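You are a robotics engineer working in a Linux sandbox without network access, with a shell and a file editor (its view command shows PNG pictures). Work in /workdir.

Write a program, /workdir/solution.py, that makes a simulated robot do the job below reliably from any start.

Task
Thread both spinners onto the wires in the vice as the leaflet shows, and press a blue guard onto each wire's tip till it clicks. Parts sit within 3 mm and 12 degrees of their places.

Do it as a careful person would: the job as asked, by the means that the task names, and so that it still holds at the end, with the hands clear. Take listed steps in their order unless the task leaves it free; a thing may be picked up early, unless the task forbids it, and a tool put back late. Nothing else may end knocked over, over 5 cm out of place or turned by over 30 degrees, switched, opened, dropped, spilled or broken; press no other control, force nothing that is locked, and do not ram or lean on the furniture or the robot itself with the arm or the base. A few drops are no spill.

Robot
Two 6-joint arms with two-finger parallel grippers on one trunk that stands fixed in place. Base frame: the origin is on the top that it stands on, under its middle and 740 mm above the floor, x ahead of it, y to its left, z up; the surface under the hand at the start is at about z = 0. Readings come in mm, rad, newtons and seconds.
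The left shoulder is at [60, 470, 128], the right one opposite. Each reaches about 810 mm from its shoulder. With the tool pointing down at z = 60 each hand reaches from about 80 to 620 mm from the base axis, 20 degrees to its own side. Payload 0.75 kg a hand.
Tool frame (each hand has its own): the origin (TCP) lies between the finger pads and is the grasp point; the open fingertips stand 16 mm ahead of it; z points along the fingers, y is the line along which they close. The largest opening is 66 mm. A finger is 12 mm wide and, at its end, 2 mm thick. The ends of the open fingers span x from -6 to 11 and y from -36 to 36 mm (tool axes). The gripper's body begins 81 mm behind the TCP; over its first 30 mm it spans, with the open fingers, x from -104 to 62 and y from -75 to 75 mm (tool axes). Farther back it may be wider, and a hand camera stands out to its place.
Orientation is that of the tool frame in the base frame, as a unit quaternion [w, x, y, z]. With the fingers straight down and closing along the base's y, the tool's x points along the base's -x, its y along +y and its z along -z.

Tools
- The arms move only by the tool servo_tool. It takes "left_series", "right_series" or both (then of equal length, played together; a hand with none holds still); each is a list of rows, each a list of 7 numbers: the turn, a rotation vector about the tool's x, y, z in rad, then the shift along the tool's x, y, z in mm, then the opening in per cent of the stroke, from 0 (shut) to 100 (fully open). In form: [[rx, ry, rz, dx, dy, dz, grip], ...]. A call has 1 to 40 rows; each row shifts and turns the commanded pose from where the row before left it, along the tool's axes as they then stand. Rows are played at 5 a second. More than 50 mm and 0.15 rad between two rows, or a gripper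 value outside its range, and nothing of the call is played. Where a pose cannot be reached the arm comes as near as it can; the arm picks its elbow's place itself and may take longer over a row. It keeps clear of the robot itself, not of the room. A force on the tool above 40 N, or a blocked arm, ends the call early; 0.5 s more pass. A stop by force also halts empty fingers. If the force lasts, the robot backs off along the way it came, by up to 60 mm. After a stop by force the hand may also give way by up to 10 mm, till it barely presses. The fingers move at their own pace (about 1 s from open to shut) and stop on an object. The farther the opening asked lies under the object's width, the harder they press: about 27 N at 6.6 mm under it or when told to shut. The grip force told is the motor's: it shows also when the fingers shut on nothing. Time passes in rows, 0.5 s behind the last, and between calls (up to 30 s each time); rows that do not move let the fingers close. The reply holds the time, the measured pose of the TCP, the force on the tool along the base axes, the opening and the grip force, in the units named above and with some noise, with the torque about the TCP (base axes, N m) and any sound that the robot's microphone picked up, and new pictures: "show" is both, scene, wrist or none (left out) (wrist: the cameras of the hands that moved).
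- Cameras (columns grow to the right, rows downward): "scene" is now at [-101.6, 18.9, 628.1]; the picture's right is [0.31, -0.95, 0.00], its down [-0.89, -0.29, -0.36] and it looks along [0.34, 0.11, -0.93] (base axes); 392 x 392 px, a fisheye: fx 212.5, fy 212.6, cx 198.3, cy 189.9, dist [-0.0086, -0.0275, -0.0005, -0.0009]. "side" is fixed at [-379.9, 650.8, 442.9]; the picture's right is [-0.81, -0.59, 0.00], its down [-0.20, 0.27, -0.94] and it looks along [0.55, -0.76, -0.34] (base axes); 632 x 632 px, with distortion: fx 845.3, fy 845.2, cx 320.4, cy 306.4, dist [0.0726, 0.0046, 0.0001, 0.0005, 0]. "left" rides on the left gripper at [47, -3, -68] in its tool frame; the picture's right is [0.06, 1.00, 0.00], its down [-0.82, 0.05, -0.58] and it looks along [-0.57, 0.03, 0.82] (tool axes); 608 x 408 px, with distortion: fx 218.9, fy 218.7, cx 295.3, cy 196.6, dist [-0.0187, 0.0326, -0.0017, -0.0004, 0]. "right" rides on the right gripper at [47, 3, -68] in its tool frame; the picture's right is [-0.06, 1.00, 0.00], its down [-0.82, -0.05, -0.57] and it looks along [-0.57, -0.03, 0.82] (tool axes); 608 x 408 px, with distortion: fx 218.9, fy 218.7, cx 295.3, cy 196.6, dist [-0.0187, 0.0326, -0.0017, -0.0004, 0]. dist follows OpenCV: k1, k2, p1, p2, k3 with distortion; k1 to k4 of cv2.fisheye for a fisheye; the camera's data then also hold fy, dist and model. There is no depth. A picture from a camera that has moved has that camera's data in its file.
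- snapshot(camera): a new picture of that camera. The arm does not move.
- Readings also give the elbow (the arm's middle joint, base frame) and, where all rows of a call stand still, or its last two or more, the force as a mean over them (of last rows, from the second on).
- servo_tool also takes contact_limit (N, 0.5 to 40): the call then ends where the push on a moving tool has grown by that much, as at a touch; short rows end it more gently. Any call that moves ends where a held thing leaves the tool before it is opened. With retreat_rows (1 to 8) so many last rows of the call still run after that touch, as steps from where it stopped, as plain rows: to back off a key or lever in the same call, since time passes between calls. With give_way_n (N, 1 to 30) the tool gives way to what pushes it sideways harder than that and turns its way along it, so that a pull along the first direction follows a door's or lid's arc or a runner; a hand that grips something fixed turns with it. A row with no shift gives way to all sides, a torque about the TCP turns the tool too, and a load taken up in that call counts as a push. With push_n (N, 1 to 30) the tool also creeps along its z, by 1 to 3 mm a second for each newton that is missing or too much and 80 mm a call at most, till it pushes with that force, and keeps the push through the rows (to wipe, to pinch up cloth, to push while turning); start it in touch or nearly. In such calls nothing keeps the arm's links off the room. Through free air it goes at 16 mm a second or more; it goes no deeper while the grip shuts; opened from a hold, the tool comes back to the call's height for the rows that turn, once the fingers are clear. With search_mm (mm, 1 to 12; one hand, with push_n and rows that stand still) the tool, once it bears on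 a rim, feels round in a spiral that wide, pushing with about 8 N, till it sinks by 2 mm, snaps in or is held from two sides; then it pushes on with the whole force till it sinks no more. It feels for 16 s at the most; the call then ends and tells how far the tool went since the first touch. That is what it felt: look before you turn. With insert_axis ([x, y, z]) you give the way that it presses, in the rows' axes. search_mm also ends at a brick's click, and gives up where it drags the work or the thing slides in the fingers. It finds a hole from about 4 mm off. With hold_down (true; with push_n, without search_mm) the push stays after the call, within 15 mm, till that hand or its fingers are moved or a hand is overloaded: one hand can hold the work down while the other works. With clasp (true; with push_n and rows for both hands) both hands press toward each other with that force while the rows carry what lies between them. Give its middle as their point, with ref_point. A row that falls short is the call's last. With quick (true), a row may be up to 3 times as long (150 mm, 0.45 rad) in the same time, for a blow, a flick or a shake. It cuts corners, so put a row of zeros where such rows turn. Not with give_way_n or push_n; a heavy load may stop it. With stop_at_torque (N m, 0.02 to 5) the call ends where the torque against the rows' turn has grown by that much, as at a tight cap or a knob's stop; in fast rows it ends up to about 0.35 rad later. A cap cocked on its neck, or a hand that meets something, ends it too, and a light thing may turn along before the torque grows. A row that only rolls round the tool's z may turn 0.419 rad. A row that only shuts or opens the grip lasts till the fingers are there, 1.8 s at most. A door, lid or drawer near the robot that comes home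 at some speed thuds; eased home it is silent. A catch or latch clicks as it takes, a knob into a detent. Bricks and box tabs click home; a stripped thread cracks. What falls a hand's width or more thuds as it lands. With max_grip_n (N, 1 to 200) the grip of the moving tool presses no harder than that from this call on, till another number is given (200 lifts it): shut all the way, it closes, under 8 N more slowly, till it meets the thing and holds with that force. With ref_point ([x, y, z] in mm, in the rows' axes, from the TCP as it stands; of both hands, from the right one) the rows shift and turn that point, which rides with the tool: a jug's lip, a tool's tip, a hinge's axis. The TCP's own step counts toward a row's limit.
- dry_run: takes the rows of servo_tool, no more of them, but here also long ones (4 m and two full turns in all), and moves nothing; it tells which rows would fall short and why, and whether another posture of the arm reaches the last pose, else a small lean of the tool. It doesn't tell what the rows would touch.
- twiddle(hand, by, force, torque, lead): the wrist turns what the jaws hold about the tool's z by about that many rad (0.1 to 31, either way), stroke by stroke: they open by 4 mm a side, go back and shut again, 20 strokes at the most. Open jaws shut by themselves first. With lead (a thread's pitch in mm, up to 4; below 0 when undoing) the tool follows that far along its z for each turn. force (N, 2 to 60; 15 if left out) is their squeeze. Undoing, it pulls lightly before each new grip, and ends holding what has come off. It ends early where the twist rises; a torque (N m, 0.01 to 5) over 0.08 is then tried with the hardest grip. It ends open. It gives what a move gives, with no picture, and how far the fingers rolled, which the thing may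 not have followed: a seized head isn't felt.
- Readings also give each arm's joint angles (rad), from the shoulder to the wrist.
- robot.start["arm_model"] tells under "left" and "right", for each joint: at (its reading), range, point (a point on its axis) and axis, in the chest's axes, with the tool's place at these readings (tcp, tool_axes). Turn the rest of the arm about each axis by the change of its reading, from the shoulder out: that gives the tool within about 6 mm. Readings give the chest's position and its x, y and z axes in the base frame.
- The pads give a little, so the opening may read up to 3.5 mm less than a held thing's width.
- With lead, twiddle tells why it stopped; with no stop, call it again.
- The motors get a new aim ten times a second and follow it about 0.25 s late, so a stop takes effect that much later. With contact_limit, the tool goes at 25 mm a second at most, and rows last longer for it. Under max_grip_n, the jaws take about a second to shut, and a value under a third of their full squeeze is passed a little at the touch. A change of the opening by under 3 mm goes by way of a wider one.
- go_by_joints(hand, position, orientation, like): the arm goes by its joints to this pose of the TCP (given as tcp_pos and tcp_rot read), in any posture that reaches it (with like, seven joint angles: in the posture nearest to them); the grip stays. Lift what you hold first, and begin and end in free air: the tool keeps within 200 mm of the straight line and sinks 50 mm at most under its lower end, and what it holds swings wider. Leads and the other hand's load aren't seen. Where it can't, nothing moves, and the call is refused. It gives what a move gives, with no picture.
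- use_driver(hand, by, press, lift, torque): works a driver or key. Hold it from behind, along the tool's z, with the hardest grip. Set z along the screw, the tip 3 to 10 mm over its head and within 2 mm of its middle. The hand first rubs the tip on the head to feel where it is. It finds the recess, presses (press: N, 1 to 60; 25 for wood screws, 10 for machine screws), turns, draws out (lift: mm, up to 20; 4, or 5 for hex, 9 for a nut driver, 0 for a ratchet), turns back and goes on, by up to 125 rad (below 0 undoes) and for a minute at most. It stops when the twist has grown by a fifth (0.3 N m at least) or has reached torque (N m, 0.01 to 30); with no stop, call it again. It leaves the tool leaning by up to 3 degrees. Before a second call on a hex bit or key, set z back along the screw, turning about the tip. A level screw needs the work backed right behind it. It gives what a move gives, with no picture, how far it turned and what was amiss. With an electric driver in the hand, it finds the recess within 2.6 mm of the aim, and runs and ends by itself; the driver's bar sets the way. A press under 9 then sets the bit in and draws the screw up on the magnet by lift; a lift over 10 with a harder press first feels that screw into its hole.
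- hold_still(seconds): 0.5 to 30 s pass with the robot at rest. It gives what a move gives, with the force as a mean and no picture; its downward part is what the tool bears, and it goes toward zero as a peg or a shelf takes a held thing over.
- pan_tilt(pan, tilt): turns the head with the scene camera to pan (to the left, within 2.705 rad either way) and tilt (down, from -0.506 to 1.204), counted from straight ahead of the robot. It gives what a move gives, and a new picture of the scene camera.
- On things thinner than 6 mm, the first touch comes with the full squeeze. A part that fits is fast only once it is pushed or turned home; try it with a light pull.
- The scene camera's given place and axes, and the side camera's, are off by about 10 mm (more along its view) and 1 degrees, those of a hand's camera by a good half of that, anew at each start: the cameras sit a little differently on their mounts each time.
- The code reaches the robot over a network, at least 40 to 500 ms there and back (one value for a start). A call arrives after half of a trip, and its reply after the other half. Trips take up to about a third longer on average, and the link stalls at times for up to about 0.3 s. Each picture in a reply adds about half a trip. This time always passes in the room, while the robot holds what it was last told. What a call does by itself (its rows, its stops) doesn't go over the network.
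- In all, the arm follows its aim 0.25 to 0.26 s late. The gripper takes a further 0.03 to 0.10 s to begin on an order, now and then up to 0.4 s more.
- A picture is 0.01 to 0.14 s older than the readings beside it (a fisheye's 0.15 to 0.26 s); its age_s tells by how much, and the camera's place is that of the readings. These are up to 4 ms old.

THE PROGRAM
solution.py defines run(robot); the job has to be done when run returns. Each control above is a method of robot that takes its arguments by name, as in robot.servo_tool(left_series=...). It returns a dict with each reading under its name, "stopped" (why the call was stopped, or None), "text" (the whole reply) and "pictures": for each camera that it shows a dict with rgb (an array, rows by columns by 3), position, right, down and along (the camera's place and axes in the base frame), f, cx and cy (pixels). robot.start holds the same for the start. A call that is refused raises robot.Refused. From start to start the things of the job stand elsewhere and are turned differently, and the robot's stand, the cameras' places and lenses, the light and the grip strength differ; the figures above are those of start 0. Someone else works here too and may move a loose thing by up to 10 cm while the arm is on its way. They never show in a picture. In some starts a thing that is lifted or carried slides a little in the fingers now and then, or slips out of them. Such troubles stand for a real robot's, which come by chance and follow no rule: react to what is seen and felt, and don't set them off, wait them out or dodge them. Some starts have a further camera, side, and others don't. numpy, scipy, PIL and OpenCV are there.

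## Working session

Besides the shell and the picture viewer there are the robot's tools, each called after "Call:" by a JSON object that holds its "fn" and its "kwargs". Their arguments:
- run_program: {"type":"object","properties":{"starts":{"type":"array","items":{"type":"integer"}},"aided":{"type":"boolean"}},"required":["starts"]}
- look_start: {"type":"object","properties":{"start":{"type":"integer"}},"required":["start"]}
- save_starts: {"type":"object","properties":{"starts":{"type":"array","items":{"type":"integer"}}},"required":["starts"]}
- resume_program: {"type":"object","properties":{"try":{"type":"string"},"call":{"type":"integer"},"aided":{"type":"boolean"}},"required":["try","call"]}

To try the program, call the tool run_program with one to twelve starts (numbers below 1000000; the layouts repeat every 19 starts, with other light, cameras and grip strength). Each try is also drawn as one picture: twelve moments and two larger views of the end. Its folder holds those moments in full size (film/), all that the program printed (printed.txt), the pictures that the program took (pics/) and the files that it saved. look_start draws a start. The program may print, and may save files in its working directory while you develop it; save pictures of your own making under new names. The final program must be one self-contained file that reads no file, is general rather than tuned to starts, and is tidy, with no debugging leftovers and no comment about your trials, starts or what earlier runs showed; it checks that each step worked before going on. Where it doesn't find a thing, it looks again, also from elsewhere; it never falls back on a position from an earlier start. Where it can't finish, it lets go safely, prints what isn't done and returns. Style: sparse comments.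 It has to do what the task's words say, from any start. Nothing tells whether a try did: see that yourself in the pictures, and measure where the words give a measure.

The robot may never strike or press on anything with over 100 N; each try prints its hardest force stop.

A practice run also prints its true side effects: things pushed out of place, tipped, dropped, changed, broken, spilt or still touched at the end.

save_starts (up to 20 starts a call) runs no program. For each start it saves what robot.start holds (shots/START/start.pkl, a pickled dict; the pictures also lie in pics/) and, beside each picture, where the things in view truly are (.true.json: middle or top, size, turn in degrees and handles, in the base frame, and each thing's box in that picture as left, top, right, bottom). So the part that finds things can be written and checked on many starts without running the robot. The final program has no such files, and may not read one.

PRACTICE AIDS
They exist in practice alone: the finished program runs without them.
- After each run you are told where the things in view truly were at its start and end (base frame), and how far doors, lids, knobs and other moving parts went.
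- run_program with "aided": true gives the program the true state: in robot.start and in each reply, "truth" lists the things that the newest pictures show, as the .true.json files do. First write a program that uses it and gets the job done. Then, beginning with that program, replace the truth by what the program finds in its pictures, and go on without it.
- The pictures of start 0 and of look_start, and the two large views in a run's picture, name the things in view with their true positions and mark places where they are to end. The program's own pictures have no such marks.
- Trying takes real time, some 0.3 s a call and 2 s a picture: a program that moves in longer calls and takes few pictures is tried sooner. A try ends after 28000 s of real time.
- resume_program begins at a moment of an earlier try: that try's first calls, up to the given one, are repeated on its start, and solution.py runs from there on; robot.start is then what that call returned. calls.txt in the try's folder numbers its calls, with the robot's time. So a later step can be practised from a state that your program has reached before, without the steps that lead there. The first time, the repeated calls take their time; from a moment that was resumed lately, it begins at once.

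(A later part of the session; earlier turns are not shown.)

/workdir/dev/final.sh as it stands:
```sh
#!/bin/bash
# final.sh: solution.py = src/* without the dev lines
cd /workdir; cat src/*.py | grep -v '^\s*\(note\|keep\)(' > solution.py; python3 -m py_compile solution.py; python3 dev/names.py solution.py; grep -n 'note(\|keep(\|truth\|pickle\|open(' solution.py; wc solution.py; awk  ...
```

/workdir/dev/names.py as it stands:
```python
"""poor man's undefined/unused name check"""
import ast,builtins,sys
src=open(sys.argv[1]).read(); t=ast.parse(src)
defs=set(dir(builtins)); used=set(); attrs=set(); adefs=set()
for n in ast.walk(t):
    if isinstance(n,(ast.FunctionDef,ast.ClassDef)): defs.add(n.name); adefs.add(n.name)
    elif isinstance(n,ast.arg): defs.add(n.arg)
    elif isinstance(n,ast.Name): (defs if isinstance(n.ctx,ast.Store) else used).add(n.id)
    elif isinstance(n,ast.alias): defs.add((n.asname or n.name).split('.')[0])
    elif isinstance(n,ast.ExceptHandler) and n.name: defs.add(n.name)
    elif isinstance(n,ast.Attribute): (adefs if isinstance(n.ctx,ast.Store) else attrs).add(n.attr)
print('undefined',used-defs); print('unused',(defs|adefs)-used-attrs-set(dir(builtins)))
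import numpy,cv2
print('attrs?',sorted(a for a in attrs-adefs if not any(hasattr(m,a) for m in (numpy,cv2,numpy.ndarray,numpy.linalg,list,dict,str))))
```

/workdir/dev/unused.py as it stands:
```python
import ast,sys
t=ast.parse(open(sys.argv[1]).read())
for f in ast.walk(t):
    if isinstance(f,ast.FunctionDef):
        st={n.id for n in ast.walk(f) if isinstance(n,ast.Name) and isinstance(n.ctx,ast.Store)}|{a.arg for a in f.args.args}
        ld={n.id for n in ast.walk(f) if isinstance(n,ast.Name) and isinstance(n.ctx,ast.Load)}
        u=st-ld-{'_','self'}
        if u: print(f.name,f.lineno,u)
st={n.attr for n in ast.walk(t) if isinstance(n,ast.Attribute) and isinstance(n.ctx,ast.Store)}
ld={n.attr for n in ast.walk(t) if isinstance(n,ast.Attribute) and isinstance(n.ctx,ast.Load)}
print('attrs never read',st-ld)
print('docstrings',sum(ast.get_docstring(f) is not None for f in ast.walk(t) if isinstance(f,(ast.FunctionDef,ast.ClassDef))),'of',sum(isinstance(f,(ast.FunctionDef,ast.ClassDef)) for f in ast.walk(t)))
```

```bash
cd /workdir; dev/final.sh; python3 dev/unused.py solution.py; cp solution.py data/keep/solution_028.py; sed -n 1,420p solution.py
```

```text
undefined set()
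unused {'_', 'run', '__init__'}
attrs? ['Refused', 'as_matrix', 'as_quat', 'as_rotvec', 'default_rng', 'dirichlet', 'findall', 'from_matrix', 'from_quat', 'go_by_joints', 'integers', 'pan_tilt', 'permutation', 'servo_tool', 'start', 'uniform']
 1670 10955 83986 solution.py
0
attrs never read set()
docstrings 83 of 174
"""Thread two fishing spinners on the wires of the vice and cap them with the blue guards."""
import re
from contextlib import contextmanager, suppress

import cv2
import numpy as np
from scipy.ndimage import median_filter
from scipy.spatial.transform import Rotation

EX, EY, EZ = np.eye(3)
DEG = np.pi / 180


class Trouble(Exception):
    """A step that didn't work and has to be planned anew."""


def rot(v):
    return cv2.Rodrigues(np.asarray(v, float))[0]


def rotvec(R):
    return Rotation.from_matrix(R).as_rotvec()


def unit(v):
    v = np.asarray(v, float)
    return v / (np.linalg.norm(v, axis=-1, keepdims=True) + 1e-12)


def across(vector, up=EZ):
    return np.linalg.norm(vector - (vector @ up) * up)


def frame(R=np.eye(3), p=(0, 0, 0)):
    T = np.eye(4)
    T[:3, :3], T[:3, 3] = R, p
    return T


def inverse(T):
    return frame(T[:3, :3].T, -T[:3, :3].T @ T[:3, 3])


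def carry(T, points):
    return np.asarray(points, float) @ T[:3, :3].T + T[:3, 3]


def nudge(T, d):
    """T shifted by d[:3] and turned about its own origin by d[3:], both in the outer axes."""
    return frame(rot(d[3:6]) @ T[:3, :3], T[:3, 3] + d[:3])


def gap(A, B):
    return np.r_[A[:3, 3] - B[:3, 3], rotvec(A[:3, :3] @ B[:3, :3].T)]


def turned(R, spread):
    """Covariance of a pose whose spreads are given along the axes R."""
    both = np.kron(np.eye(2), R)
    return both @ np.diag(np.square(spread)) @ both.T


def heading_of(T):
    return np.arctan2(T[1, 0], T[0, 0])


def tool_axes(heading, lean):
    """Tool pointing down with its camera toward `heading`; a positive lean lifts the camera's side."""
    return rot(EZ * heading) @ rot(-EY * lean) @ np.diag([1.0, -1.0, -1.0])


class View:
    """A picture with its lens and the camera's pose T in the kit's frame."""

    def __init__(self, picture, T):
        self.rgb = cv2.GaussianBlur(np.asarray(picture['rgb'], np.float32), (0, 0), 0.5)
        self.size = np.array(self.rgb.shape[1::-1])
        self.f = np.array([picture['f'], picture.get('fy', picture['f'])])
        self.c = np.array([picture['cx'], picture['cy']])
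        self.dist = np.array(picture.get('dist', np.zeros(5)), float)
        self.fisheye = picture.get('model') == 'fisheye'
        self.T = T
        self.hidden = np.zeros(self.rgb.shape[:2], np.uint8)

    @property
    def eye(self):
        return self.T[:3, 3]

    def local(self, points):
        return (np.asarray(points, float) - self.eye) @ self.T[:3, :3]

    def project(self, points):
        P, k = self.local(points), self.dist
        if self.fisheye:
            r = np.hypot(P[..., 0], P[..., 1]) + 1e-9
            a = np.arctan2(r, P[..., 2])
            return P[..., :2] * (a * np.polyval([*k[3::-1], 1], a * a) / r)[..., None] * self.f + self.c
        z = np.maximum(P[..., 2], np.hypot(P[..., 0], P[..., 1]) / 2.5 + 1e-6)
        x, y = P[..., 0] / z, P[..., 1] / z
        r2 = x * x + y * y
        g = 1 + r2 * (k[0] + r2 * (k[1] + r2 * k[4]))
        return np.stack([x * g + 2 * k[2] * x * y + k[3] * (r2 + 2 * x * x),
                         y * g + 2 * k[3] * x * y + k[2] * (r2 + 2 * y * y)], -1) * self.f + self.c

    def shows(self, pixels, margin=3):
        uv = np.asarray(pixels)
        i = np.clip(np.round(uv), 0, self.size - 1).astype(int)
        return np.all((uv >= margin) & (uv <= self.size - 1 - margin), -1) & (self.hidden[i[..., 1], i[..., 0]] == 0)

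    def hull(self, vertices):
        """Indices of the vertices that make up the outline of a convex body, clockwise in the picture."""
        P = self.local(vertices)
        return cv2.convexHull((P[:, :2] / np.maximum(P[:, 2:], 1)).astype(np.float32), returnPoints=False)[:, 0]

    def paint(self, mask, vertices, margin=0):
        ring = vertices[self.hull(vertices)]
        ring = np.linspace(ring, np.roll(ring, -1, 0), 6, endpoint=False, axis=1).reshape(-1, 3)
        polygon = [np.round(self.project(ring) * 16).astype(np.int32)]
        cv2.fillPoly(mask, polygon, 1, shift=4)
        if margin:
            cv2.polylines(mask, polygon, True, 1, 2 * margin, shift=4)
        return mask


def sample(image, pixels):
    uv = np.asarray(pixels, np.float32)
    flat = uv.reshape(-1, uv.shape[-2], 2) if uv.ndim > 2 else uv[None]
    out = cv2.remap(image, flat, None, cv2.INTER_LINEAR, borderMode=cv2.BORDER_REPLICATE)
    return out.reshape(uv.shape[:-1] + image.shape[2:])


def camera_frame(picture):
    axes = np.array([picture['right'], picture['down'], picture['along']], float).T
    return frame(Rotation.from_matrix(axes).as_matrix(), picture['position'])


def ramp(x, low, high):
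    return np.clip((x - low) / (high - low), 0, 1)


def outline(view, vertices, spacing=2.0):
    """Points and tangents along the outline of a convex body."""
    ring = vertices[view.hull(vertices)]
    ring = np.vstack([ring, ring[:1]])
    along = np.r_[0, np.cumsum(np.linalg.norm(np.diff(view.project(ring), axis=0), axis=1) + 1e-6)]
    at = np.linspace(0, along[-1], int(np.clip(along[-1] / spacing, 8, 300)), endpoint=False)
    i = np.searchsorted(along, at, 'right') - 1
    side = ring[i + 1] - ring[i]
    return ring[i] + side * ((at - along[i]) / (along[i + 1] - along[i]))[:, None], unit(side)


def line(a, b, spacing):
    count = int(np.linalg.norm(np.subtract(b, a)) / spacing) + 1
    points = np.linspace(a, b, 2 * count + 1)[1::2]
    return points, np.tile(unit(np.subtract(b, a)), (count, 1))


class Edges:
    """Steps in a picture across outline points (inside on the tangent's right), rated by cue(inner, outer)."""

    def __init__(self, view, points, tangents, cue, reach, weight=1.0):
        uv = view.project(points)
        seen = view.shows(uv)
        self.points, uv = points[seen], uv[seen]
        self.count, self.weight = len(uv), weight
        if not self.count:
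            return
        along = unit(view.project(self.points + 0.05 * tangents[seen]) - uv)
        self.normal = along[:, ::-1] * [1, -1]
        self.slope = np.einsum('nij,nj->ni', view.project(self.points[:, None] + 0.05 * np.eye(3)) - uv[:, None],
                               self.normal) / 0.05
        steps = np.arange(-reach - 2, reach + 2.1, 0.5)
        across = uv[:, None] + steps[:, None] * self.normal[:, None]
        colour = sum(sample(view.rgb, across + k * along[:, None]) for k in (-0.8, 0, 0.8)) / 3
        rise = np.linalg.norm(colour[:, 2:] - colour[:, :-2], axis=-1)[:, 2:-2]
        before, here, after = rise[:, :-2], rise[:, 1:-1], rise[:, 2:]
        peak = (here > before) & (here >= after) & view.shows(across[:, 4:-4], 2)
        self.offset = steps[4:-4] + 0.25 * (before - after) / np.minimum(before + after - 2 * here, -1e-6) * peak
        inner, outer = np.log(colour[:, :-8] + 12), np.log(colour[:, 8:] + 12)
        sharp = here / (np.linalg.norm(colour[:, 4:-4], axis=-1) + 40)
        self.strength = peak * ramp(sharp, 0.015, 0.09) * cue(inner, outer)
        best = np.argsort(-self.strength, axis=1)[:, :6]
        self.offset, self.strength = (np.take_along_axis(a, best, 1) for a in (self.offset, self.strength))

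    def motion(self, centre):
        """Change of the offsets when the points shift, and turn about the centre."""
        return np.hstack([self.slope, np.cross(self.points - centre, self.slope)])


def settle(groups, rates, start, stiffness, widths):
    """Step that lays the outlines on their edges, against a prior that is `start` away; also its information and fit."""
    J = np.vstack(rates)
    offset, strength = np.vstack([g.offset for g in groups]), np.vstack([g.strength for g in groups])
    weight = np.concatenate([np.full(g.count, g.weight) for g in groups])
    step = np.zeros(J.shape[1])
    for width in widths:
        near = strength * np.exp(-0.5 * ((offset - (J @ step)[:, None]) / width) ** 2)
        total = near.sum(1)
        w = weight * total / (total + 0.15) / (1.5 * width) ** 2
        information = J.T @ (J * w[:, None])
        pull = J.T @ (w * (near * offset).sum(1) / (total + 1e-9))
        step = np.linalg.solve(information + stiffness, pull + stiffness @ start)
    return step, information, near.max(1)


def narrowing(reach):
    return np.geomspace(max(reach / 2, 0.8), max(reach / 8, 0.7), 7)


UPPER, FOREARM, HAND = np.array([59.55, 0, 300]), 300, 200
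LOW = np.array([-2.6, -0.9, 0.4, -2.9, 0.25, -2.97])
HIGH = np.array([2.6, 1.17, 2.9, 2.9, 2.13, 2.97])
FRICTION = np.array([4.5, 12, 11, 4.5, 4.5, 6]) / 1000
LEVERS = np.array([2, 2, 2, 1, 1, 0.5])
OPEN, FINGERTIP, PINCH = 66.0, 15.2, np.array([3.2, 0, 11.5])


def spin(axis, angle):
    c, s = np.cos(angle), np.sin(angle)
    i, j = (axis + 1) % 3, (axis + 2) % 3
    R = np.zeros(np.shape(angle) + (3, 3))
    R[..., axis, axis], R[..., i, i], R[..., j, j], R[..., j, i], R[..., i, j] = 1, c, c, s, -s
    return R


def links(q):
    """Axes of the six links and the places of elbow, wrist and TCP from the shoulder, for one posture or many."""
    axes = [spin(2, q[..., 0])]
    for j, axis in enumerate((1, 1, 2, 1, 2), 1):
        axes.append(axes[-1] @ spin(axis, q[..., j]))
    elbow = axes[1] @ UPPER
    wrist = elbow + FOREARM * axes[2][..., 2]
    return axes, elbow, wrist, wrist + HAND * axes[5][..., 2]


def forward(q):
    axes, _, _, tcp = links(q)
    return frame(axes[5], tcp)


def jacobian(q):
    axes, elbow, wrist, tcp = links(q)
    turn = np.array([R[:, axis] for R, axis in zip(axes, (2, 1, 1, 2, 1, 2))])
    lever = tcp - np.array([0 * tcp, 0 * tcp, elbow, wrist, wrist, wrist])
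    return np.vstack([np.cross(turn, lever).T, turn.T])


def backward(T):
    """The elbow-up posture for a pose of the TCP from the shoulder; None if it is out of reach."""
    w = T[:3, 3] - HAND * T[:3, 2]
    reach, upper, crank = np.linalg.norm(w), np.linalg.norm(UPPER), np.arctan2(UPPER[0], UPPER[2])
    if not 100 < reach < upper + FOREARM - 1:
        return None
    pan = np.arctan2(w[1], w[0])
    lift = np.arctan2(np.hypot(*w[:2]), w[2]) - np.arccos((upper ** 2 + reach ** 2 - FOREARM ** 2) / (2 * upper * reach))
    bend = np.pi - np.arccos((upper ** 2 + FOREARM ** 2 - reach ** 2) / (2 * upper * FOREARM))
    R = (spin(2, pan) @ spin(1, lift + bend)).T @ T[:3, :3]
    return np.array([pan, lift - crank, bend + crank, np.arctan2(R[1, 2], R[0, 2]),
                     np.arccos(np.clip(R[2, 2], -1, 1)), np.arctan2(R[2, 1], -R[2, 0])])


def hand_balls(opening):
    """Spheres (x, y, z, radius) that cover the gripper, in its tool frame."""
    balls = [[0, 0, -92, 22], [-8, 0, -118, 38], [-50, 0, -118, 22], [-85, 0, -113, 32], [52, 0, -80, 17],
             [30, 0, -110, 25], [0, 0, -160, 40], [0, 0, -200, 42]]
    for side in (-1, 1):
        balls += [[0, side * y, -90, 21] for y in (30, 62)]
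        balls += [[x, side * (opening / 2 + y), z, r] for x, y, z, r in (
            (0, 1.3, 13.2, 2), (3.3, 1.3, 13.2, 2), (6.6, 1.3, 13.2, 2), (-0.5, 3, 7, 4), (6.5, 3, 7, 4),
            (-2.5, 5, -1, 5.5), (7, 5, -1, 5.5), (-5, 8, -12, 8), (7, 8, -12, 8), (0, 14, -30, 19),
            (0, 22, -50, 27), (0, 22, -72, 24))]
    return np.array(balls, float)


def stride(postures, pace=1.0):
    """Postures along straight lines in joint space, no farther apart than a row may go."""
    out = [postures[0]]
    for a, b in zip(postures, postures[1:]):
        axes, _, _, tcp = links(np.linspace(a, b, 9))
        turn = np.linalg.norm(np.diff(axes[5], axis=0), axis=(1, 2)).max() / np.sqrt(2)
        need = 8 * max(np.linalg.norm(np.diff(tcp, axis=0), axis=1).max() / 44, turn / 0.135)
        out += list(np.linspace(a, b, int(max(need, np.abs(b - a).max() / 0.16) / pace) + 2)[1:])
    return np.array(out)


def finger(side, opening):
    """Corners of a finger's tapering end, and of the block at its root."""
    tip = np.array([[8.3, 0, 0], [-1.6, 0, 0], [-1.6, 1.7, 0], [8.3, 1.7, 0]]) + FINGERTIP * EZ
    taper = np.array([[0.2, 0.1, -1], [-0.36, 0.1, -1], [-0.36, 0.44, -1], [0.2, 0.44, -1]])
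    root = [(x, y, z) for x in (-26, 20) for y, z in ((4, -33), (36, -38), (4, -62), (50, -62))]
    return [(np.array(p) + [0, opening / 2, 0]) * [1, side, 1] for p in (np.vstack([tip, tip + 62 * taper]), root)]


def fit_mount(view, mount):
    """The camera's pose on the gripper, from the outline of the open fingers."""
    sides = []
    for side in (-1, 1):
        c = finger(side, OPEN)[0]
        for a, b in ((c[3] + (c[7] - c[3]) * 0.5, c[3]), (c[0], c[1]), (c[1], c[1] + (c[5] - c[1]) * 0.5)):
            points, tangents = line(a + unit(b - a), b - unit(b - a), 0.8)
            sides.append((points, -side * tangents))
    view.T = mount
    for reach in (40, 30, 16, 8, 4, 3):
        edges = Edges(view, *map(np.vstack, zip(*sides)), dark_to_light, reach)
        step, _, fit = settle([edges], [-edges.motion(view.eye)], gap(mount, view.T),
                              np.diag(np.array([4, 4, 4, 0.004, 0.004, 0.004]) ** -2.0), narrowing(reach))
        view.T = nudge(view.T, step)
    return view.T, fit.mean()


BOARD, BOARD_TOP = np.array([104.6, 309.7]), 9
VICE, VICE_TOP = np.array([[-84.6, -84.5], [-15.6, 84.5]]), 37.4
PEGS = np.array([(u, v) for u in (-29, 23, 75) for v in (-140, 140, 200)]
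                + [(-29, -200), (23, -200), (23, -260), (75, -225), (23, 260), (75, 260)], float)
BEAD_Z, COLLET_TOP = 22, 67


def lathe(profile, count=24):
    """Vertices of a body turned about z from (radius, height) pairs."""
    a = np.arange(count) * 2 * np.pi / count
    return np.vstack([np.c_[r * np.cos(a), r * np.sin(a), np.full(count, z)] for r, z in profile])


BEAD = lathe([(np.sqrt(6.35 ** 2 - z * z), z) for z in np.linspace(-5, 5, 9)])
COLLAR = lathe([(12, 39.5), (12, 45)], 32)
WIRES = {'long': np.array([-50, 50, 193.0]), 'short': np.array([-50, -50, 173.3])}


def warmth(c):
    return c[..., 0] - c[..., 2]


def any_step(inner, outer):
    return ramp(np.linalg.norm(inner - outer, axis=-1), 0.08, 0.35)


def wood_to_bench(inner, outer):
    return ramp(warmth(inner) - warmth(outer), 0.1, 0.3) * ramp(outer[..., 2] - inner[..., 2], -0.3, -0.1)


def top_to_side(inner, outer):
    return ramp(inner[..., 0] - outer[..., 0], 0.1, 0.3) * ramp(warmth(inner), 0.35, 0.55)


def vice_to_wood(inner, outer):
    return ramp(outer[..., 0] - inner[..., 0], 0.3, 0.6) * ramp(warmth(outer) - warmth(inner), 0.0, 0.2)


def dark_to_light(inner, outer):
    return ramp((outer - inner).mean(-1), 0.15, 0.5) * ramp(inner.mean(-1), 4.7, 4.3)


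def tinted(channel):
    def cue(inner, outer):
        step = inner - outer
        return ramp(step[..., channel] - step.mean(-1), 0.04, 0.15)
    return cue


def top_sides(view, low, high, z):
    """The four top edges of a box, each with whether the side below it faces the camera."""
    corners = np.array([[low[0], low[1], z], [low[0], high[1], z], [high[0], high[1], z], [high[0], low[1], z]], float)
    for a, b in zip(corners, np.roll(corners, -1, 0)):
        yield a, b, np.cross(EZ, b - a) @ (view.eye - a) > 0


def landmarks(view, reach, beads):
    groups = []
    for a, b, facing in top_sides(view, -BOARD, BOARD, BOARD_TOP):
        groups.append(Edges(view, *line(a, b, 4), top_to_side if facing else wood_to_bench, reach, 0.5 if facing else 1))
    for a, b, facing in top_sides(view, *VICE, VICE_TOP):
        if not facing:
            groups.append(Edges(view, *line(a + 4 * unit(b - a), b - 4 * unit(b - a), 3), vice_to_wood, reach))
        elif reach > 8:
            groups.append(Edges(view, *line(a - 28 * EZ, b - 28 * EZ, 3), vice_to_wood, reach))
    for channel, tip in enumerate(WIRES.values()):
        groups.append(Edges(view, *outline(view, COLLAR + tip * [1, 1, 0]), tinted(channel), reach))
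    if reach < 8:
        groups += [Edges(view, *outline(view, BEAD + place), any_step, reach) for place in beads]
    return [g for g in groups if g.count]


def locate(view, stiffness, reaches, beads=()):
    """Correct the camera's pose by the kit's edges; gives the information gained and the number of matches."""
    guess, information, matched = view.T, np.zeros((6, 6)), 0
    for reach in reaches:
        groups = landmarks(view, reach, beads)
        if groups:
            step, information, fit = settle(groups, [-g.motion(view.eye) for g in groups], gap(guess, view.T),
                                            stiffness, narrowing(reach))
            view.T, matched = nudge(view.T, step), fit.sum()
    return information, matched


def find_kit(picture):
    """The robot's base frame as seen from the kit, by the head camera; None if the board doesn't show."""
    view, cell, best, found = View(picture, camera_frame(picture)), 5, 0.4, None
    u, v = np.mgrid[-150:151:cell, -355:356:cell]
    pattern = np.where((abs(u) < BOARD[0]) & (abs(v) < BOARD[1]), 1, -1).astype(np.float32)
    pattern[(u > VICE[0, 0]) & (u < VICE[1, 0]) & (abs(v) < VICE[1, 1])] = -1.5
    u, v = np.mgrid[-330:331:cell, -600:601:cell]
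    for yaw in np.arange(-24, 25, 2) * DEG:
        trial = frame(rot(EZ * yaw), [280, 0, 0])
        colour = np.log(sample(view.rgb, view.project(carry(trial, np.dstack([u, v, 0 * u + BOARD_TOP])))) + 12)
        match = cv2.matchTemplate(warmth(colour) + 0.5 * colour[..., 0], pattern, cv2.TM_CCOEFF_NORMED)
        _, score, _, (j, i) = cv2.minMaxLoc(match)
        if score > best:
            best, found = score, trial @ frame(p=[u[i, j] + 150, v[i, j] + 355, 0])
    if found is None:
        return None
    head = view.T
    view.T = inverse(found) @ head
    locate(view, np.diag(np.array([12, 12, 12, 0.02, 0.02, 0.03]) ** -2.0), (10, 5, 3))
    kit = head @ inverse(view.T)
    return inverse(frame(rot(EZ * rotvec(kit[:3, :3])[2]), kit[:3, 3] * [1, 1, 0]))


class Shape:
    """A kind of part about its middle, the bore along z: convex pieces, the ends that show a hole, and other rings."""
```

Call:
{"fn": "run_program", "kwargs": {"starts": [300,301,302,303,304,305,306,307,308,309], "aided": false}}

```text
start 300: the program ran to its end; ended at 1248 s after 497 calls; force stops 0; side effects: none; picture: runs/028_start300/film.png
truly, at the start (base frame, mm): red sleeve middle [176.0, -318.0, 18.0], turned 64.0 degrees; black bead middle [293.0, 149.0, 22.0], turned -90.0 degrees; brass spinner body middle [441.0, -212.0, 13.0], turned 25.0 degrees; yellow bead middle [345.0, 89.0, 22.0], turned -90.0 degrees; brass bell weight middle [260.0, -162.0, 16.0], turned -23.0 degrees; red bead middle [241.0, 149.0, 22.0], turned -90.0 degrees; silver twin blade middle [212.0, -272.0, 15.0], turned 23.0 degrees; red bead middle [345.0, 209.0, 22.0], turned -90.0 degrees; green sleeve middle [360.0, -67.0, 18.0], turned 53.0 degrees; white bead middle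 [293.0, 89.0, 22.0], turned -90.0 degrees; silver spinner body middle [393.0, -73.0, 10.0], turned -77.0 degrees; orange bead middle [345.0, 149.0, 22.0], turned -90.0 degrees; yellow bead middle [241.0, 89.0, 22.0], turned -90.0 degrees; brass twin blade middle [426.0, -142.0, 6.0], turned 30.0 degrees; black bead middle [293.0, 209.0, 22.0], turned -90.0 degrees; blue tip guard middle [173.0, 212.0, 17.0], turned 60.0 degrees
truly, at the end (base frame, mm): red sleeve middle [220.0, -2.0, 76.0], turned 149.0 degrees; black bead middle [220.0, -1.0, 90.0], turned 0.0 degrees; brass spinner body middle [219.0, -1.0, 108.0], turned -174.0 degrees; yellow bead middle [220.0, -101.0, 131.0], turned -19.0 degrees; brass bell weight middle [220.0, -1.0, 138.0], turned -141.0 degrees; red bead middle [221.0, -1.0, 149.0], turned 44.0 degrees; silver twin blade middle [220.0, -2.0, 161.0], turned -89.0 degrees; red bead middle [220.0, -2.0, 172.0], turned -3.0 degrees; green sleeve middle [220.0, -102.0, 76.0], turned 137.0 degrees; white bead middle [220.0, -101.0, 90.0], turned -165.0 degrees; silver spinner body middle [220.0, -101.0, 105.0], turned 25.0 degrees; orange bead middle [220.0, -102.0, 120.0], turned 151.0 degrees; yellow bead middle [221.0, -2.0, 126.0], turned 44.0 degrees; brass twin blade middle [220.0, -101.0, 142.0], turned 91.0 degrees; black bead middle [220.0, -101.0, 153.0], turned 10.0 degrees; blue tip guard middle [220.0, -101.0, 173.0], turned -105.0 degrees
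Trying again: the brass body is no longer where it was
Trying again: the black bead missed the wire
Trying again: the black bead has shifted in the fingers
Both spinners are threaded and their guards have clicked home.

start 301: the program ran to its end; ended at 1290 s after 506 calls; force stops 0; side effects: none; picture: runs/028_start301/film.png
truly, at the start (base frame, mm): red sleeve middle [259.0, 35.0, 18.0], turned 121.0 degrees; black bead middle [243.0, 149.0, 22.0], turned -90.0 degrees; brass spinner body middle [385.0, -129.0, 13.0], turned 153.0 degrees; yellow bead middle [295.0, 89.0, 22.0], turned -90.0 degrees; brass bell weight middle [164.0, -283.0, 16.0], turned 131.0 degrees; red bead middle [191.0, 149.0, 22.0], turned -90.0 degrees; silver twin blade middle [321.0, -228.0, 15.0], turned -130.0 degrees; red bead middle [295.0, 209.0, 22.0], turned -90.0 degrees; green sleeve middle [224.0, -298.0, 18.0], turned 125.0 degrees; white bead middle [243.0, 89.0, 22.0], turned -90.0 degrees; silver spinner body middle [376.0, -44.0, 10.0], turned 171.0 degrees; orange bead middle [295.0, 149.0, 22.0], turned -90.0 degrees; yellow bead middle [191.0, 89.0, 22.0], turned -90.0 degrees; brass twin blade middle [233.0, -368.0, 8.0], turned 77.0 degrees; black bead middle [243.0, 209.0, 22.0], turned -90.0 degrees; blue tip guard middle [156.0, 56.0, 17.0], turned 70.0 degrees
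truly, at the end (base frame, mm): red sleeve middle [171.0, -1.0, 76.0], turned -113.0 degrees; black bead middle [171.0, -1.0, 90.0], turned 43.0 degrees; brass spinner body middle [170.0, 0.0, 108.0], turned 70.0 degrees; yellow bead middle [170.0, 0.0, 126.0], turned 160.0 degrees; brass bell weight middle [170.0, -1.0, 138.0], turned -177.0 degrees; red bead middle [170.0, -1.0, 172.0], turned 94.0 degrees; silver twin blade middle [171.0, -1.0, 161.0], turned -90.0 degrees; red bead middle [170.0, -1.0, 149.0], turned 31.0 degrees; green sleeve middle [170.0, -101.0, 76.0], turned -102.0 degrees; white bead middle [170.0, -100.0, 90.0], turned -4.0 degrees; silver spinner body middle [170.0, -101.0, 105.0], turned -97.0 degrees; orange bead middle [170.0, -101.0, 120.0], turned 164.0 degrees; yellow bead middle [171.0, -101.0, 131.0], turned 8.0 degrees; brass twin blade middle [170.0, -101.0, 142.0], turned -91.0 degrees; black bead middle [170.0, -100.0, 153.0], turned 104.0 degrees; blue tip guard middle [170.0, -1.0, 192.0], turned 156.0 degrees
Trying again: stopped in row 12 (right hand): the held thing left the tool; the commanded pose is now the measured one
Trying again: stopped in row 15 (right hand): the held thing left the tool; the commanded pose is now the measured one
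Both spinners are threaded and their guards have clicked home.

start 302: the program ran to its end; ended at 1127 s after 433 calls; force stops 0; side effects: none; picture: runs/028_start302/film.png
truly, at the start (base frame, mm): red sleeve middle [230.0, -385.0, 9.0], turned -99.0 degrees; black bead middle [243.0, 149.0, 22.0], turned -90.0 degrees; brass spinner body middle [144.0, 86.0, 22.0], turned 8.0 degrees; yellow bead middle [295.0, 89.0, 22.0], turned -90.0 degrees; red bead middle [191.0, 149.0, 22.0], turned -90.0 degrees; silver twin blade middle [319.0, -126.0, 15.0], turned 132.0 degrees; red bead middle [295.0, 209.0, 22.0], turned -90.0 degrees; green sleeve middle [99.0, -267.0, 9.0], turned 23.0 degrees; white bead middle [243.0, 89.0, 22.0], turned -90.0 degrees; silver spinner body middle [362.0, -318.0, 10.0], turned -46.0 degrees; orange bead middle [295.0, 149.0, 22.0], turned -90.0 degrees; yellow bead middle [191.0, 89.0, 22.0], turned -90.0 degrees; brass twin blade middle [354.0, 9.0, 6.0], turned 33.0 degrees; black bead middle [243.0, 209.0, 22.0], turned -90.0 degrees; blue tip guard middle [245.0, -149.0, 17.0], turned -26.0 degrees; blue tip guard middle [226.0, -54.0, 17.0], turned 37.0 degrees
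truly, at the end (base frame, mm): red sleeve middle [170.0, 0.0, 76.0], turned 119.0 degrees; black bead middle [170.0, -2.0, 90.0], turned 81.0 degrees; brass spinner body middle [170.0, 0.0, 108.0], turned 132.0 degrees; yellow bead middle [170.0, -101.0, 131.0], turned 1.0 degrees; brass bell weight middle [170.0, 0.0, 138.0], turned -68.0 degrees; red bead middle [170.0, -1.0, 172.0], turned 1.0 degrees; silver twin blade middle [170.0, -1.0, 161.0], turned -89.0 degrees; red bead middle [171.0, -1.0, 149.0], turned -17.0 degrees; green sleeve middle [170.0, -100.0, 76.0], turned -41.0 degrees; white bead middle [170.0, -101.0, 90.0], turned -24.0 degrees; silver spinner body middle [170.0, -101.0, 105.0], turned 47.0 degrees; orange bead middle [170.0, -101.0, 120.0], turned 150.0 degrees; yellow bead middle [170.0, -1.0, 126.0], turned 0.0 degrees; brass twin blade middle [170.0, -101.0, 142.0], turned -90.0 degrees; black bead middle [170.0, -102.0, 153.0], turned -151.0 degrees; blue tip guard middle [170.0, -1.0, 192.0], turned -176.0 degrees
Both spinners are threaded and their guards have clicked home.

start 303: the program ran to its end; ended at 1262 s after 468 calls; force stops 0; side effects: none; picture: runs/028_start303/film.png
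truly, at the start (base frame, mm): red sleeve middle [391.0, -237.0, 9.0], turned -85.0 degrees; black bead middle [243.0, 149.0, 22.0], turned -90.0 degrees; brass spinner body middle [363.0, 11.0, 13.0], turned 134.0 degrees; yellow bead middle [295.0, 89.0, 22.0], turned -90.0 degrees; brass bell weight middle [372.0, -327.0, 7.0], turned 124.0 degrees; red bead middle [191.0, 149.0, 22.0], turned -90.0 degrees; silver twin blade middle [296.0, 16.0, 15.0], turned -99.0 degrees; red bead middle [295.0, 209.0, 22.0], turned -90.0 degrees; green sleeve middle [290.0, -59.0, 18.0], turned 124.0 degrees; white bead middle [243.0, 89.0, 22.0], turned -90.0 degrees; silver spinner body middle [383.0, 57.0, 10.0], turned 110.0 degrees; orange bead middle [295.0, 149.0, 22.0], turned -90.0 degrees; yellow bead middle [191.0, 89.0, 22.0], turned -90.0 degrees; brass twin blade middle [190.0, -375.0, 6.0], turned 156.0 degrees; black bead middle [243.0, 209.0, 22.0], turned -90.0 degrees; blue tip guard middle [367.0, -107.0, 8.0], turned 152.0 degrees
truly, at the end (base frame, mm): red sleeve middle [170.0, -1.0, 76.0], turned 52.0 degrees; black bead middle [170.0, -1.0, 90.0], turned 121.0 degrees; brass spinner body middle [170.0, -1.0, 108.0], turned -129.0 degrees; yellow bead middle [170.0, -1.0, 126.0], turned 108.0 degrees; brass bell weight middle [170.0, -1.0, 138.0], turned -115.0 degrees; red bead middle [170.0, 0.0, 172.0], turned 0.0 degrees; silver twin blade middle [170.0, 0.0, 161.0], turned -88.0 degrees; red bead middle [170.0, 0.0, 149.0], turned 0.0 degrees; green sleeve middle [170.0, -100.0, 76.0], turned -143.0 degrees; white bead middle [170.0, -100.0, 90.0], turned -37.0 degrees; silver spinner body middle [170.0, -101.0, 105.0], turned -174.0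 degrees; orange bead middle [170.0, -101.0, 120.0], turned 105.0 degrees; yellow bead middle [170.0, -101.0, 131.0], turned 9.0 degrees; brass twin blade middle [169.0, -101.0, 142.0], turned -90.0 degrees; black bead middle [170.0, -101.0, 153.0], turned 58.0 degrees; blue tip guard middle [170.0, -101.0, 173.0], turned -119.0 degrees
Trying again: the black bead missed the wire
Trying again: the blue guard is no longer where it was
Both spinners are threaded and their guards have clicked home.

start 304: the program ran to its end; ended at 1290 s after 470 calls; force stops 0; side effects: none; picture: runs/028_start304/film.png
truly, at the start (base frame, mm): red sleeve middle [92.0, 95.0, 18.0], turned 121.0 degrees; black bead middle [193.0, 149.0, 22.0], turned -90.0 degrees; brass spinner body middle [90.0, -188.0, 22.0], turned -41.0 degrees; yellow bead middle [245.0, 89.0, 22.0], turned -90.0 degrees; brass bell weight middle [185.0, -85.0, 16.0], turned 139.0 degrees; red bead middle [141.0, 149.0, 22.0], turned -90.0 degrees; silver twin blade middle [39.0, -214.0, 6.0], turned -9.0 degrees; red bead middle [245.0, 209.0, 22.0], turned -90.0 degrees; green sleeve middle [337.0, -97.0, 9.0], turned 82.0 degrees; white bead middle [193.0, 89.0, 22.0], turned -90.0 degrees; silver spinner body middle [155.0, -230.0, 19.0], turned 58.0 degrees; orange bead middle [245.0, 149.0, 22.0], turned -90.0 degrees; yellow bead middle [141.0, 89.0, 22.0], turned -90.0 degrees; brass twin blade middle [285.0, -190.0, 6.0], turned -106.0 degrees; black bead middle [193.0, 209.0, 22.0], turned -90.0 degrees; blue tip guard middle [151.0, 269.0, 8.0], turned -160.0 degrees
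truly, at the end (base frame, mm): red sleeve middle [120.0, -2.0, 76.0], turned -161.0 degrees; black bead middle [120.0, -2.0, 90.0], turned 116.0 degrees; brass spinner body middle [120.0, -1.0, 108.0], turned -112.0 degrees; yellow bead middle [120.0, -1.0, 126.0], turned 10.0 degrees; brass bell weight middle [120.0, -1.0, 138.0], turned 23.0 degrees; red bead middle [121.0, -2.0, 172.0], turned 150.0 degrees; silver twin blade middle [121.0, -1.0, 161.0], turned -90.0 degrees; red bead middle [121.0, -1.0, 149.0], turned 61.0 degrees; green sleeve middle [121.0, -102.0, 76.0], turned 161.0 degrees; white bead middle [121.0, -101.0, 90.0], turned -106.0 degrees; silver spinner body middle [120.0, -101.0, 105.0], turned 159.0 degrees; orange bead middle [120.0, -101.0, 120.0], turned -118.0 degrees; yellow bead middle [120.0, -101.0, 131.0], turned 10.0 degrees; brass twin blade middle [120.0, -101.0, 142.0], turned 89.0 degrees; black bead middle [120.0, -101.0, 153.0], turned 109.0 degrees; blue tip guard middle [120.0, -1.0, 192.0], turned -40.0 degrees
Both spinners are threaded and their guards have clicked home.

start 305: the program ran to its end; ended at 1070 s after 434 calls; force stops 0; side effects: none; picture: runs/028_start305/film.png
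truly, at the start (base frame, mm): red sleeve middle [362.0, -34.0, 9.0], turned 34.0 degrees; black bead middle [243.0, 149.0, 22.0], turned -90.0 degrees; brass spinner body middle [94.0, -185.0, 13.0], turned 148.0 degrees; yellow bead middle [295.0, 89.0, 22.0], turned -90.0 degrees; brass bell weight middle [345.0, -243.0, 7.0], turned 166.0 degrees; red bead middle [191.0, 149.0, 22.0], turned -90.0 degrees; silver twin blade middle [145.0, -207.0, 15.0], turned 34.0 degrees; red bead middle [295.0, 209.0, 22.0], turned -90.0 degrees; green sleeve middle [396.0, -130.0, 9.0], turned 96.0 degrees; white bead middle [243.0, 89.0, 22.0], turned -90.0 degrees; silver spinner body middle [153.0, -259.0, 19.0], turned 54.0 degrees; orange bead middle [295.0, 149.0, 22.0], turned -90.0 degrees; yellow bead middle [191.0, 89.0, 22.0], turned -90.0 degrees; brass twin blade middle [142.0, -325.0, 15.0], turned 152.0 degrees; black bead middle [243.0, 209.0, 22.0], turned -90.0 degrees; blue tip guard middle [290.0, -158.0, 17.0], turned 85.0 degrees
truly, at the end (base frame, mm): red sleeve middle [170.0, -2.0, 76.0], turned 126.0 degrees; black bead middle [170.0, -2.0, 90.0], turned 59.0 degrees; brass spinner body middle [170.0, -1.0, 108.0], turned -99.0 degrees; yellow bead middle [170.0, 0.0, 126.0], turned -165.0 degrees; brass bell weight middle [170.0, 0.0, 138.0], turned -75.0 degrees; red bead middle [170.0, -1.0, 172.0], turned 105.0 degrees; silver twin blade middle [170.0, -1.0, 161.0], turned 91.0 degrees; red bead middle [170.0, -2.0, 149.0], turned 0.0 degrees; green sleeve middle [170.0, -102.0, 76.0], turned -168.0 degrees; white bead middle [170.0, -101.0, 90.0], turned 150.0 degrees; silver spinner body middle [169.0, -101.0, 105.0], turned 140.0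 degrees; orange bead middle [169.0, -101.0, 120.0], turned -119.0 degrees; yellow bead middle [170.0, -102.0, 131.0], turned 7.0 degrees; brass twin blade middle [170.0, -101.0, 142.0], turned -89.0 degrees; black bead middle [170.0, -100.0, 153.0], turned 90.0 degrees; blue tip guard middle [170.0, -1.0, 192.0], turned -110.0 degrees
Both spinners are threaded and their guards have clicked home.

start 306: the program ran to its end; ended at 977 s after 407 calls; force stops 0; side effects: none; picture: runs/028_start306/film.png
truly, at the start (base frame, mm): red sleeve middle [186.0, -241.0, 18.0], turned 31.0 degrees; black bead middle [243.0, 149.0, 22.0], turned -90.0 degrees; brass spinner body middle [282.0, -242.0, 22.0], turned -125.0 degrees; yellow bead middle [295.0, 89.0, 22.0], turned -90.0 degrees; brass bell weight middle [254.0, -160.0, 16.0], turned -32.0 degrees; red bead middle [191.0, 149.0, 22.0], turned -90.0 degrees; silver twin blade middle [183.0, -336.0, 15.0], turned 134.0 degrees; red bead middle [295.0, 209.0, 22.0], turned -90.0 degrees; green sleeve middle [332.0, -269.0, 9.0], turned -63.0 degrees; white bead middle [243.0, 89.0, 22.0], turned -90.0 degrees; silver spinner body middle [126.0, -308.0, 19.0], turned -50.0 degrees; orange bead middle [295.0, 149.0, 22.0], turned -90.0 degrees; yellow bead middle [191.0, 89.0, 22.0], turned -90.0 degrees; brass twin blade middle [315.0, -306.0, 15.0], turned -164.0 degrees; black bead middle [243.0, 209.0, 22.0], turned -90.0 degrees; blue tip guard middle [265.0, -111.0, 17.0], turned 51.0 degrees
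truly, at the end (base frame, mm): red sleeve middle [171.0, -1.0, 76.0], turned -49.0 degrees; black bead middle [170.0, -2.0, 90.0], turned 30.0 degrees; brass spinner body middle [170.0, -1.0, 108.0], turned 173.0 degrees; yellow bead middle [171.0, -101.0, 131.0], turned -1.0 degrees; brass bell weight middle [171.0, -1.0, 138.0], turned -138.0 degrees; red bead middle [170.0, -1.0, 172.0], turned 75.0 degrees; silver twin blade middle [171.0, -2.0, 161.0], turned -89.0 degrees; red bead middle [170.0, -1.0, 149.0], turned 120.0 degrees; green sleeve middle [171.0, -101.0, 76.0], turned 155.0 degrees; white bead middle [171.0, -101.0, 90.0], turned 171.0 degrees; silver spinner body middle [170.0, -101.0, 105.0], turned 48.0 degrees; orange bead middle [170.0, -102.0, 120.0], turned 152.0 degrees; yellow bead middle [171.0, -1.0, 126.0], turned -2.0 degrees; brass twin blade middle [170.0, -101.0, 142.0], turned -89.0 degrees; black bead middle [170.0, -101.0, 153.0], turned 180.0 degrees; blue tip guard middle [170.0, -1.0, 192.0], turned -160.0 degrees
Both spinners are threaded and their guards have clicked home.

start 307: the program ran to its end; ended at 1323 s after 479 calls; force stops 0; side effects: none; picture: runs/028_start307/film.png
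truly, at the start (base frame, mm): red sleeve middle [139.0, 59.0, 18.0], turned -51.0 degrees; black bead middle [243.0, 149.0, 22.0], turned -90.0 degrees; brass spinner body middle [162.0, 120.0, 22.0], turned -87.0 degrees; yellow bead middle [295.0, 89.0, 22.0], turned -90.0 degrees; brass bell weight middle [73.0, -68.0, 7.0], turned 166.0 degrees; red bead middle [191.0, 149.0, 22.0], turned -90.0 degrees; silver twin blade middle [143.0, -296.0, 15.0], turned 107.0 degrees; red bead middle [295.0, 209.0, 22.0], turned -90.0 degrees; green sleeve middle [225.0, -47.0, 18.0], turned -166.0 degrees; white bead middle [243.0, 89.0, 22.0], turned -90.0 degrees; silver spinner body middle [310.0, -94.0, 19.0], turned -75.0 degrees; orange bead middle [295.0, 149.0, 22.0], turned -90.0 degrees; yellow bead middle [191.0, 89.0, 22.0], turned -90.0 degrees; brass twin blade middle [377.0, -219.0, 6.0], turned -39.0 degrees; black bead middle [243.0, 209.0, 22.0], turned -90.0 degrees; blue tip guard middle [340.0, -49.0, 8.0], turned 159.0 degrees
truly, at the end (base frame, mm): red sleeve middle [170.0, -1.0, 76.0], turned 60.0 degrees; black bead middle [170.0, -1.0, 90.0], turned 15.0 degrees; brass spinner body middle [170.0, -1.0, 108.0], turned 101.0 degrees; yellow bead middle [170.0, -101.0, 131.0], turned -25.0 degrees; brass bell weight middle [170.0, 0.0, 138.0], turned 54.0 degrees; red bead middle [170.0, -1.0, 149.0], turned -10.0 degrees; silver twin blade middle [171.0, -1.0, 161.0], turned 87.0 degrees; red bead middle [170.0, -1.0, 172.0], turned 104.0 degrees; green sleeve middle [170.0, -100.0, 76.0], turned 37.0 degrees; white bead middle [171.0, -101.0, 90.0], turned 150.0 degrees; silver spinner body middle [170.0, -101.0, 105.0], turned 88.0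 degrees; orange bead middle [170.0, -101.0, 120.0], turned -85.0 degrees; yellow bead middle [170.0, 0.0, 126.0], turned 44.0 degrees; brass twin blade middle [170.0, -101.0, 142.0], turned -90.0 degrees; black bead middle [170.0, -102.0, 153.0], turned 14.0 degrees; blue tip guard middle [170.0, -1.0, 192.0], turned 39.0 degrees
Trying again: the orange bead missed the wire
Trying again: the blue guard is no longer where it was
Both spinners are threaded and their guards have clicked home.

start 308: the program ran to its end; ended at 1127 s after 410 calls; force stops 0; side effects: none; picture: runs/028_start308/film.png
truly, at the start (base frame, mm): red sleeve middle [343.0, -227.0, 9.0], turned 168.0 degrees; black bead middle [243.0, 149.0, 22.0], turned -90.0 degrees; brass spinner body middle [255.0, -339.0, 22.0], turned 124.0 degrees; yellow bead middle [295.0, 89.0, 22.0], turned -90.0 degrees; brass bell weight middle [135.0, -183.0, 16.0], turned -160.0 degrees; red bead middle [191.0, 149.0, 22.0], turned -90.0 degrees; silver twin blade middle [186.0, -351.0, 15.0], turned -97.0 degrees; red bead middle [295.0, 209.0, 22.0], turned -90.0 degrees; green sleeve middle [94.0, -99.0, 9.0], turned 122.0 degrees; white bead middle [243.0, 89.0, 22.0], turned -90.0 degrees; silver spinner body middle [323.0, 26.0, 19.0], turned -33.0 degrees; orange bead middle [295.0, 149.0, 22.0], turned -90.0 degrees; yellow bead middle [191.0, 89.0, 22.0], turned -90.0 degrees; brass twin blade middle [256.0, -235.0, 15.0], turned 129.0 degrees; black bead middle [243.0, 209.0, 22.0], turned -90.0 degrees; blue tip guard middle [351.0, -85.0, 8.0], turned 158.0 degrees
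truly, at the end (base frame, mm): red sleeve middle [170.0, -1.0, 76.0], turned -54.0 degrees; black bead middle [171.0, -1.0, 90.0], turned 1.0 degrees; brass spinner body middle [170.0, 0.0, 108.0], turned -23.0 degrees; yellow bead middle [171.0, -101.0, 131.0], turned -7.0 degrees; brass bell weight middle [170.0, 0.0, 138.0], turned 96.0 degrees; red bead middle [170.0, 0.0, 149.0], turned 0.0 degrees; silver twin blade middle [170.0, 0.0, 161.0], turned 91.0 degrees; red bead middle [170.0, -1.0, 172.0], turned 1.0 degrees; green sleeve middle [170.0, -100.0, 76.0], turned -157.0 degrees; white bead middle [170.0, -101.0, 90.0], turned 149.0 degrees; silver spinner body middle [170.0, -101.0, 105.0], turned 84.0 degrees; orange bead middle [170.0, -101.0, 120.0], turned 15.0 degrees; yellow bead middle [171.0, -1.0, 126.0], turned 165.0 degrees; brass twin blade middle [170.0, -101.0, 142.0], turned -90.0 degrees; black bead middle [171.0, -101.0, 153.0], turned 0.0 degrees; blue tip guard middle [170.0, -101.0, 173.0], turned -67.0 degrees
Both spinners are threaded and their guards have clicked home.

start 309: the program ran to its end; ended at 1258 s after 470 calls; force stops 0; side effects: none; picture: runs/028_start309/film.png
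truly, at the start (base frame, mm): red sleeve middle [388.0, -174.0, 9.0], turned 121.0 degrees; black bead middle [293.0, 149.0, 22.0], turned -90.0 degrees; brass spinner body middle [187.0, -296.0, 22.0], turned -20.0 degrees; yellow bead middle [345.0, 89.0, 22.0], turned -90.0 degrees; brass bell weight middle [325.0, -267.0, 16.0], turned 151.0 degrees; red bead middle [241.0, 149.0, 22.0], turned -90.0 degrees; silver twin blade middle [256.0, -232.0, 15.0], turned 103.0 degrees; red bead middle [345.0, 209.0, 22.0], turned -90.0 degrees; green sleeve middle [215.0, -311.0, 18.0], turned 14.0 degrees; white bead middle [293.0, 89.0, 22.0], turned -90.0 degrees; silver spinner body middle [448.0, -259.0, 10.0], turned -136.0 degrees; orange bead middle [345.0, 149.0, 22.0], turned -90.0 degrees; yellow bead middle [241.0, 89.0, 22.0], turned -90.0 degrees; brass twin blade middle [429.0, -190.0, 6.0], turned -56.0 degrees; black bead middle [293.0, 209.0, 22.0], turned -90.0 degrees; blue tip guard middle [422.0, 88.0, 8.0], turned -126.0 degrees
truly, at the end (base frame, mm): red sleeve middle [220.0, 0.0, 76.0], turned -123.0 degrees; black bead middle [220.0, -1.0, 90.0], turned 72.0 degrees; brass spinner body middle [220.0, 0.0, 108.0], turned -141.0 degrees; yellow bead middle [220.0, -101.0, 131.0], turned 0.0 degrees; brass bell weight middle [220.0, -1.0, 138.0], turned 24.0 degrees; red bead middle [220.0, 0.0, 149.0], turned 0.0 degrees; silver twin blade middle [220.0, -1.0, 161.0], turned -89.0 degrees; red bead middle [221.0, -1.0, 172.0], turned 0.0 degrees; green sleeve middle [220.0, -101.0, 76.0], turned -159.0 degrees; white bead middle [219.0, -100.0, 90.0], turned -30.0 degrees; silver spinner body middle [220.0, -100.0, 105.0], turned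 -21.0 degrees; orange bead middle [220.0, -101.0, 120.0], turned -115.0 degrees; yellow bead middle [220.0, 0.0, 126.0], turned 0.0 degrees; brass twin blade middle [220.0, -101.0, 142.0], turned -90.0 degrees; black bead middle [221.0, -101.0, 153.0], turned -135.0 degrees; blue tip guard middle [220.0, -1.0, 192.0], turned 38.0 degrees
Trying again: stopped in row 1 (right hand): the held thing left the tool; the commanded pose is now the measured one
Both spinners are threaded and their guards have clicked home.
```

View /workdir/runs/028_start301/film.png

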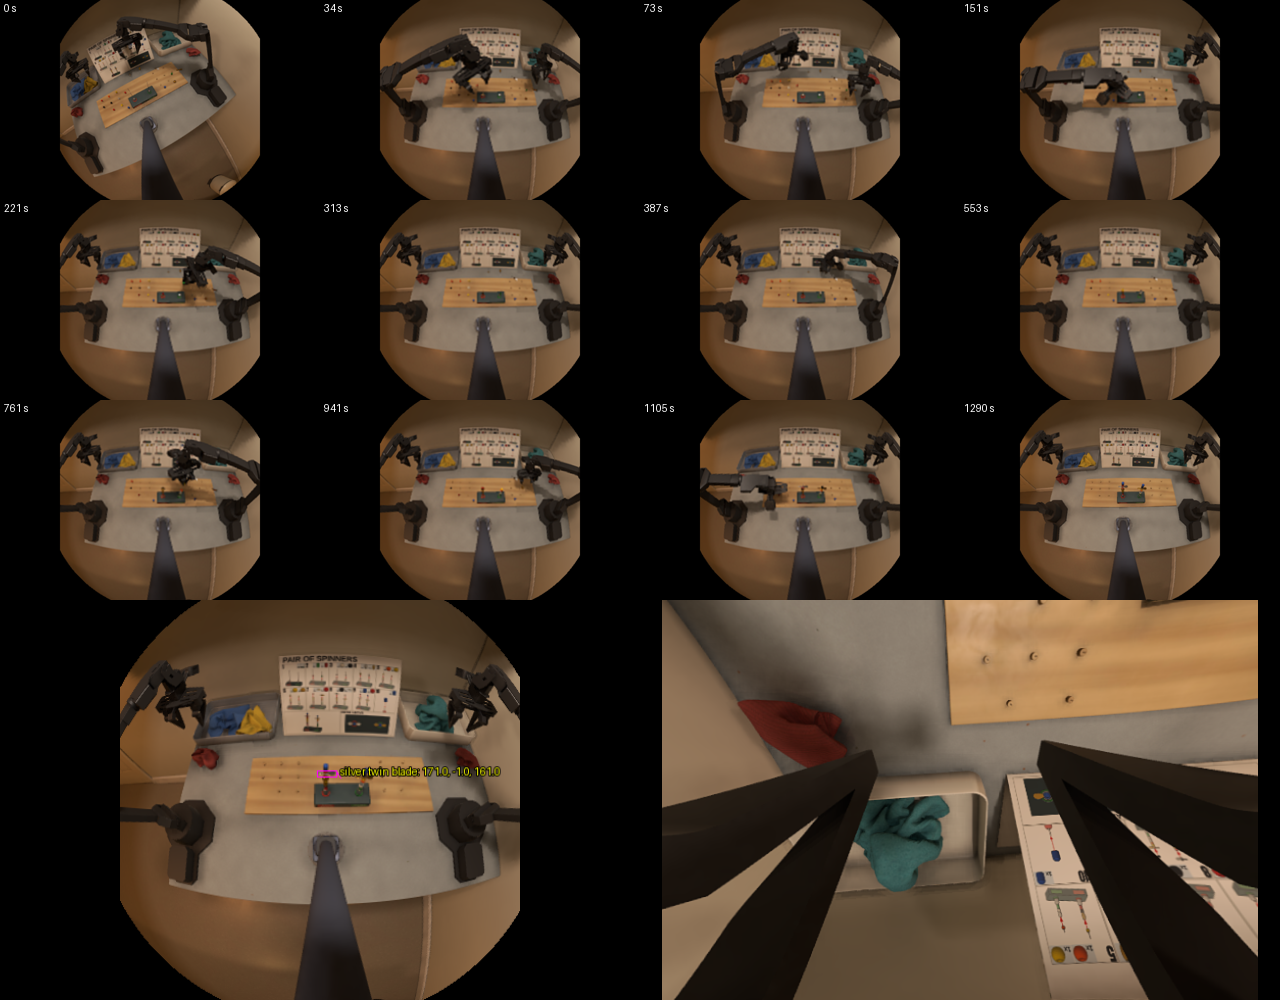

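```bash
cd /workdir; ls runs/028_start301 runs/028_start301/film; grep -n -i "left the tool\|thud" -B3 -A3 runs/028_start301/calls.txt | cut -c1-260 | head -60; grep -n -i "left the tool\|thud" -B5 -A3 runs/028_start309/calls.txt | cut -c1-260 | head -40; head -5 runs/028_start301/calls.txt | cut -c1-300
```

```text
runs/028_start301:
calls.txt
film
film.png
pics
printed.txt
solution.py

runs/028_start301/film:
00_0s.png
01_34s.png
02_73s.png
03_151s.png
04_221s.png
05_313s.png
06_387s.png
07_553s.png
08_761s.png
09_941s.png
10_1105s.png
11_1290s.png
1 1.5 s pan_tilt
2 2.8 s go_by_joints
3 5.1 s servo_tool
4 5.9 s go_by_joints
5 7.6 s servo_tool
```

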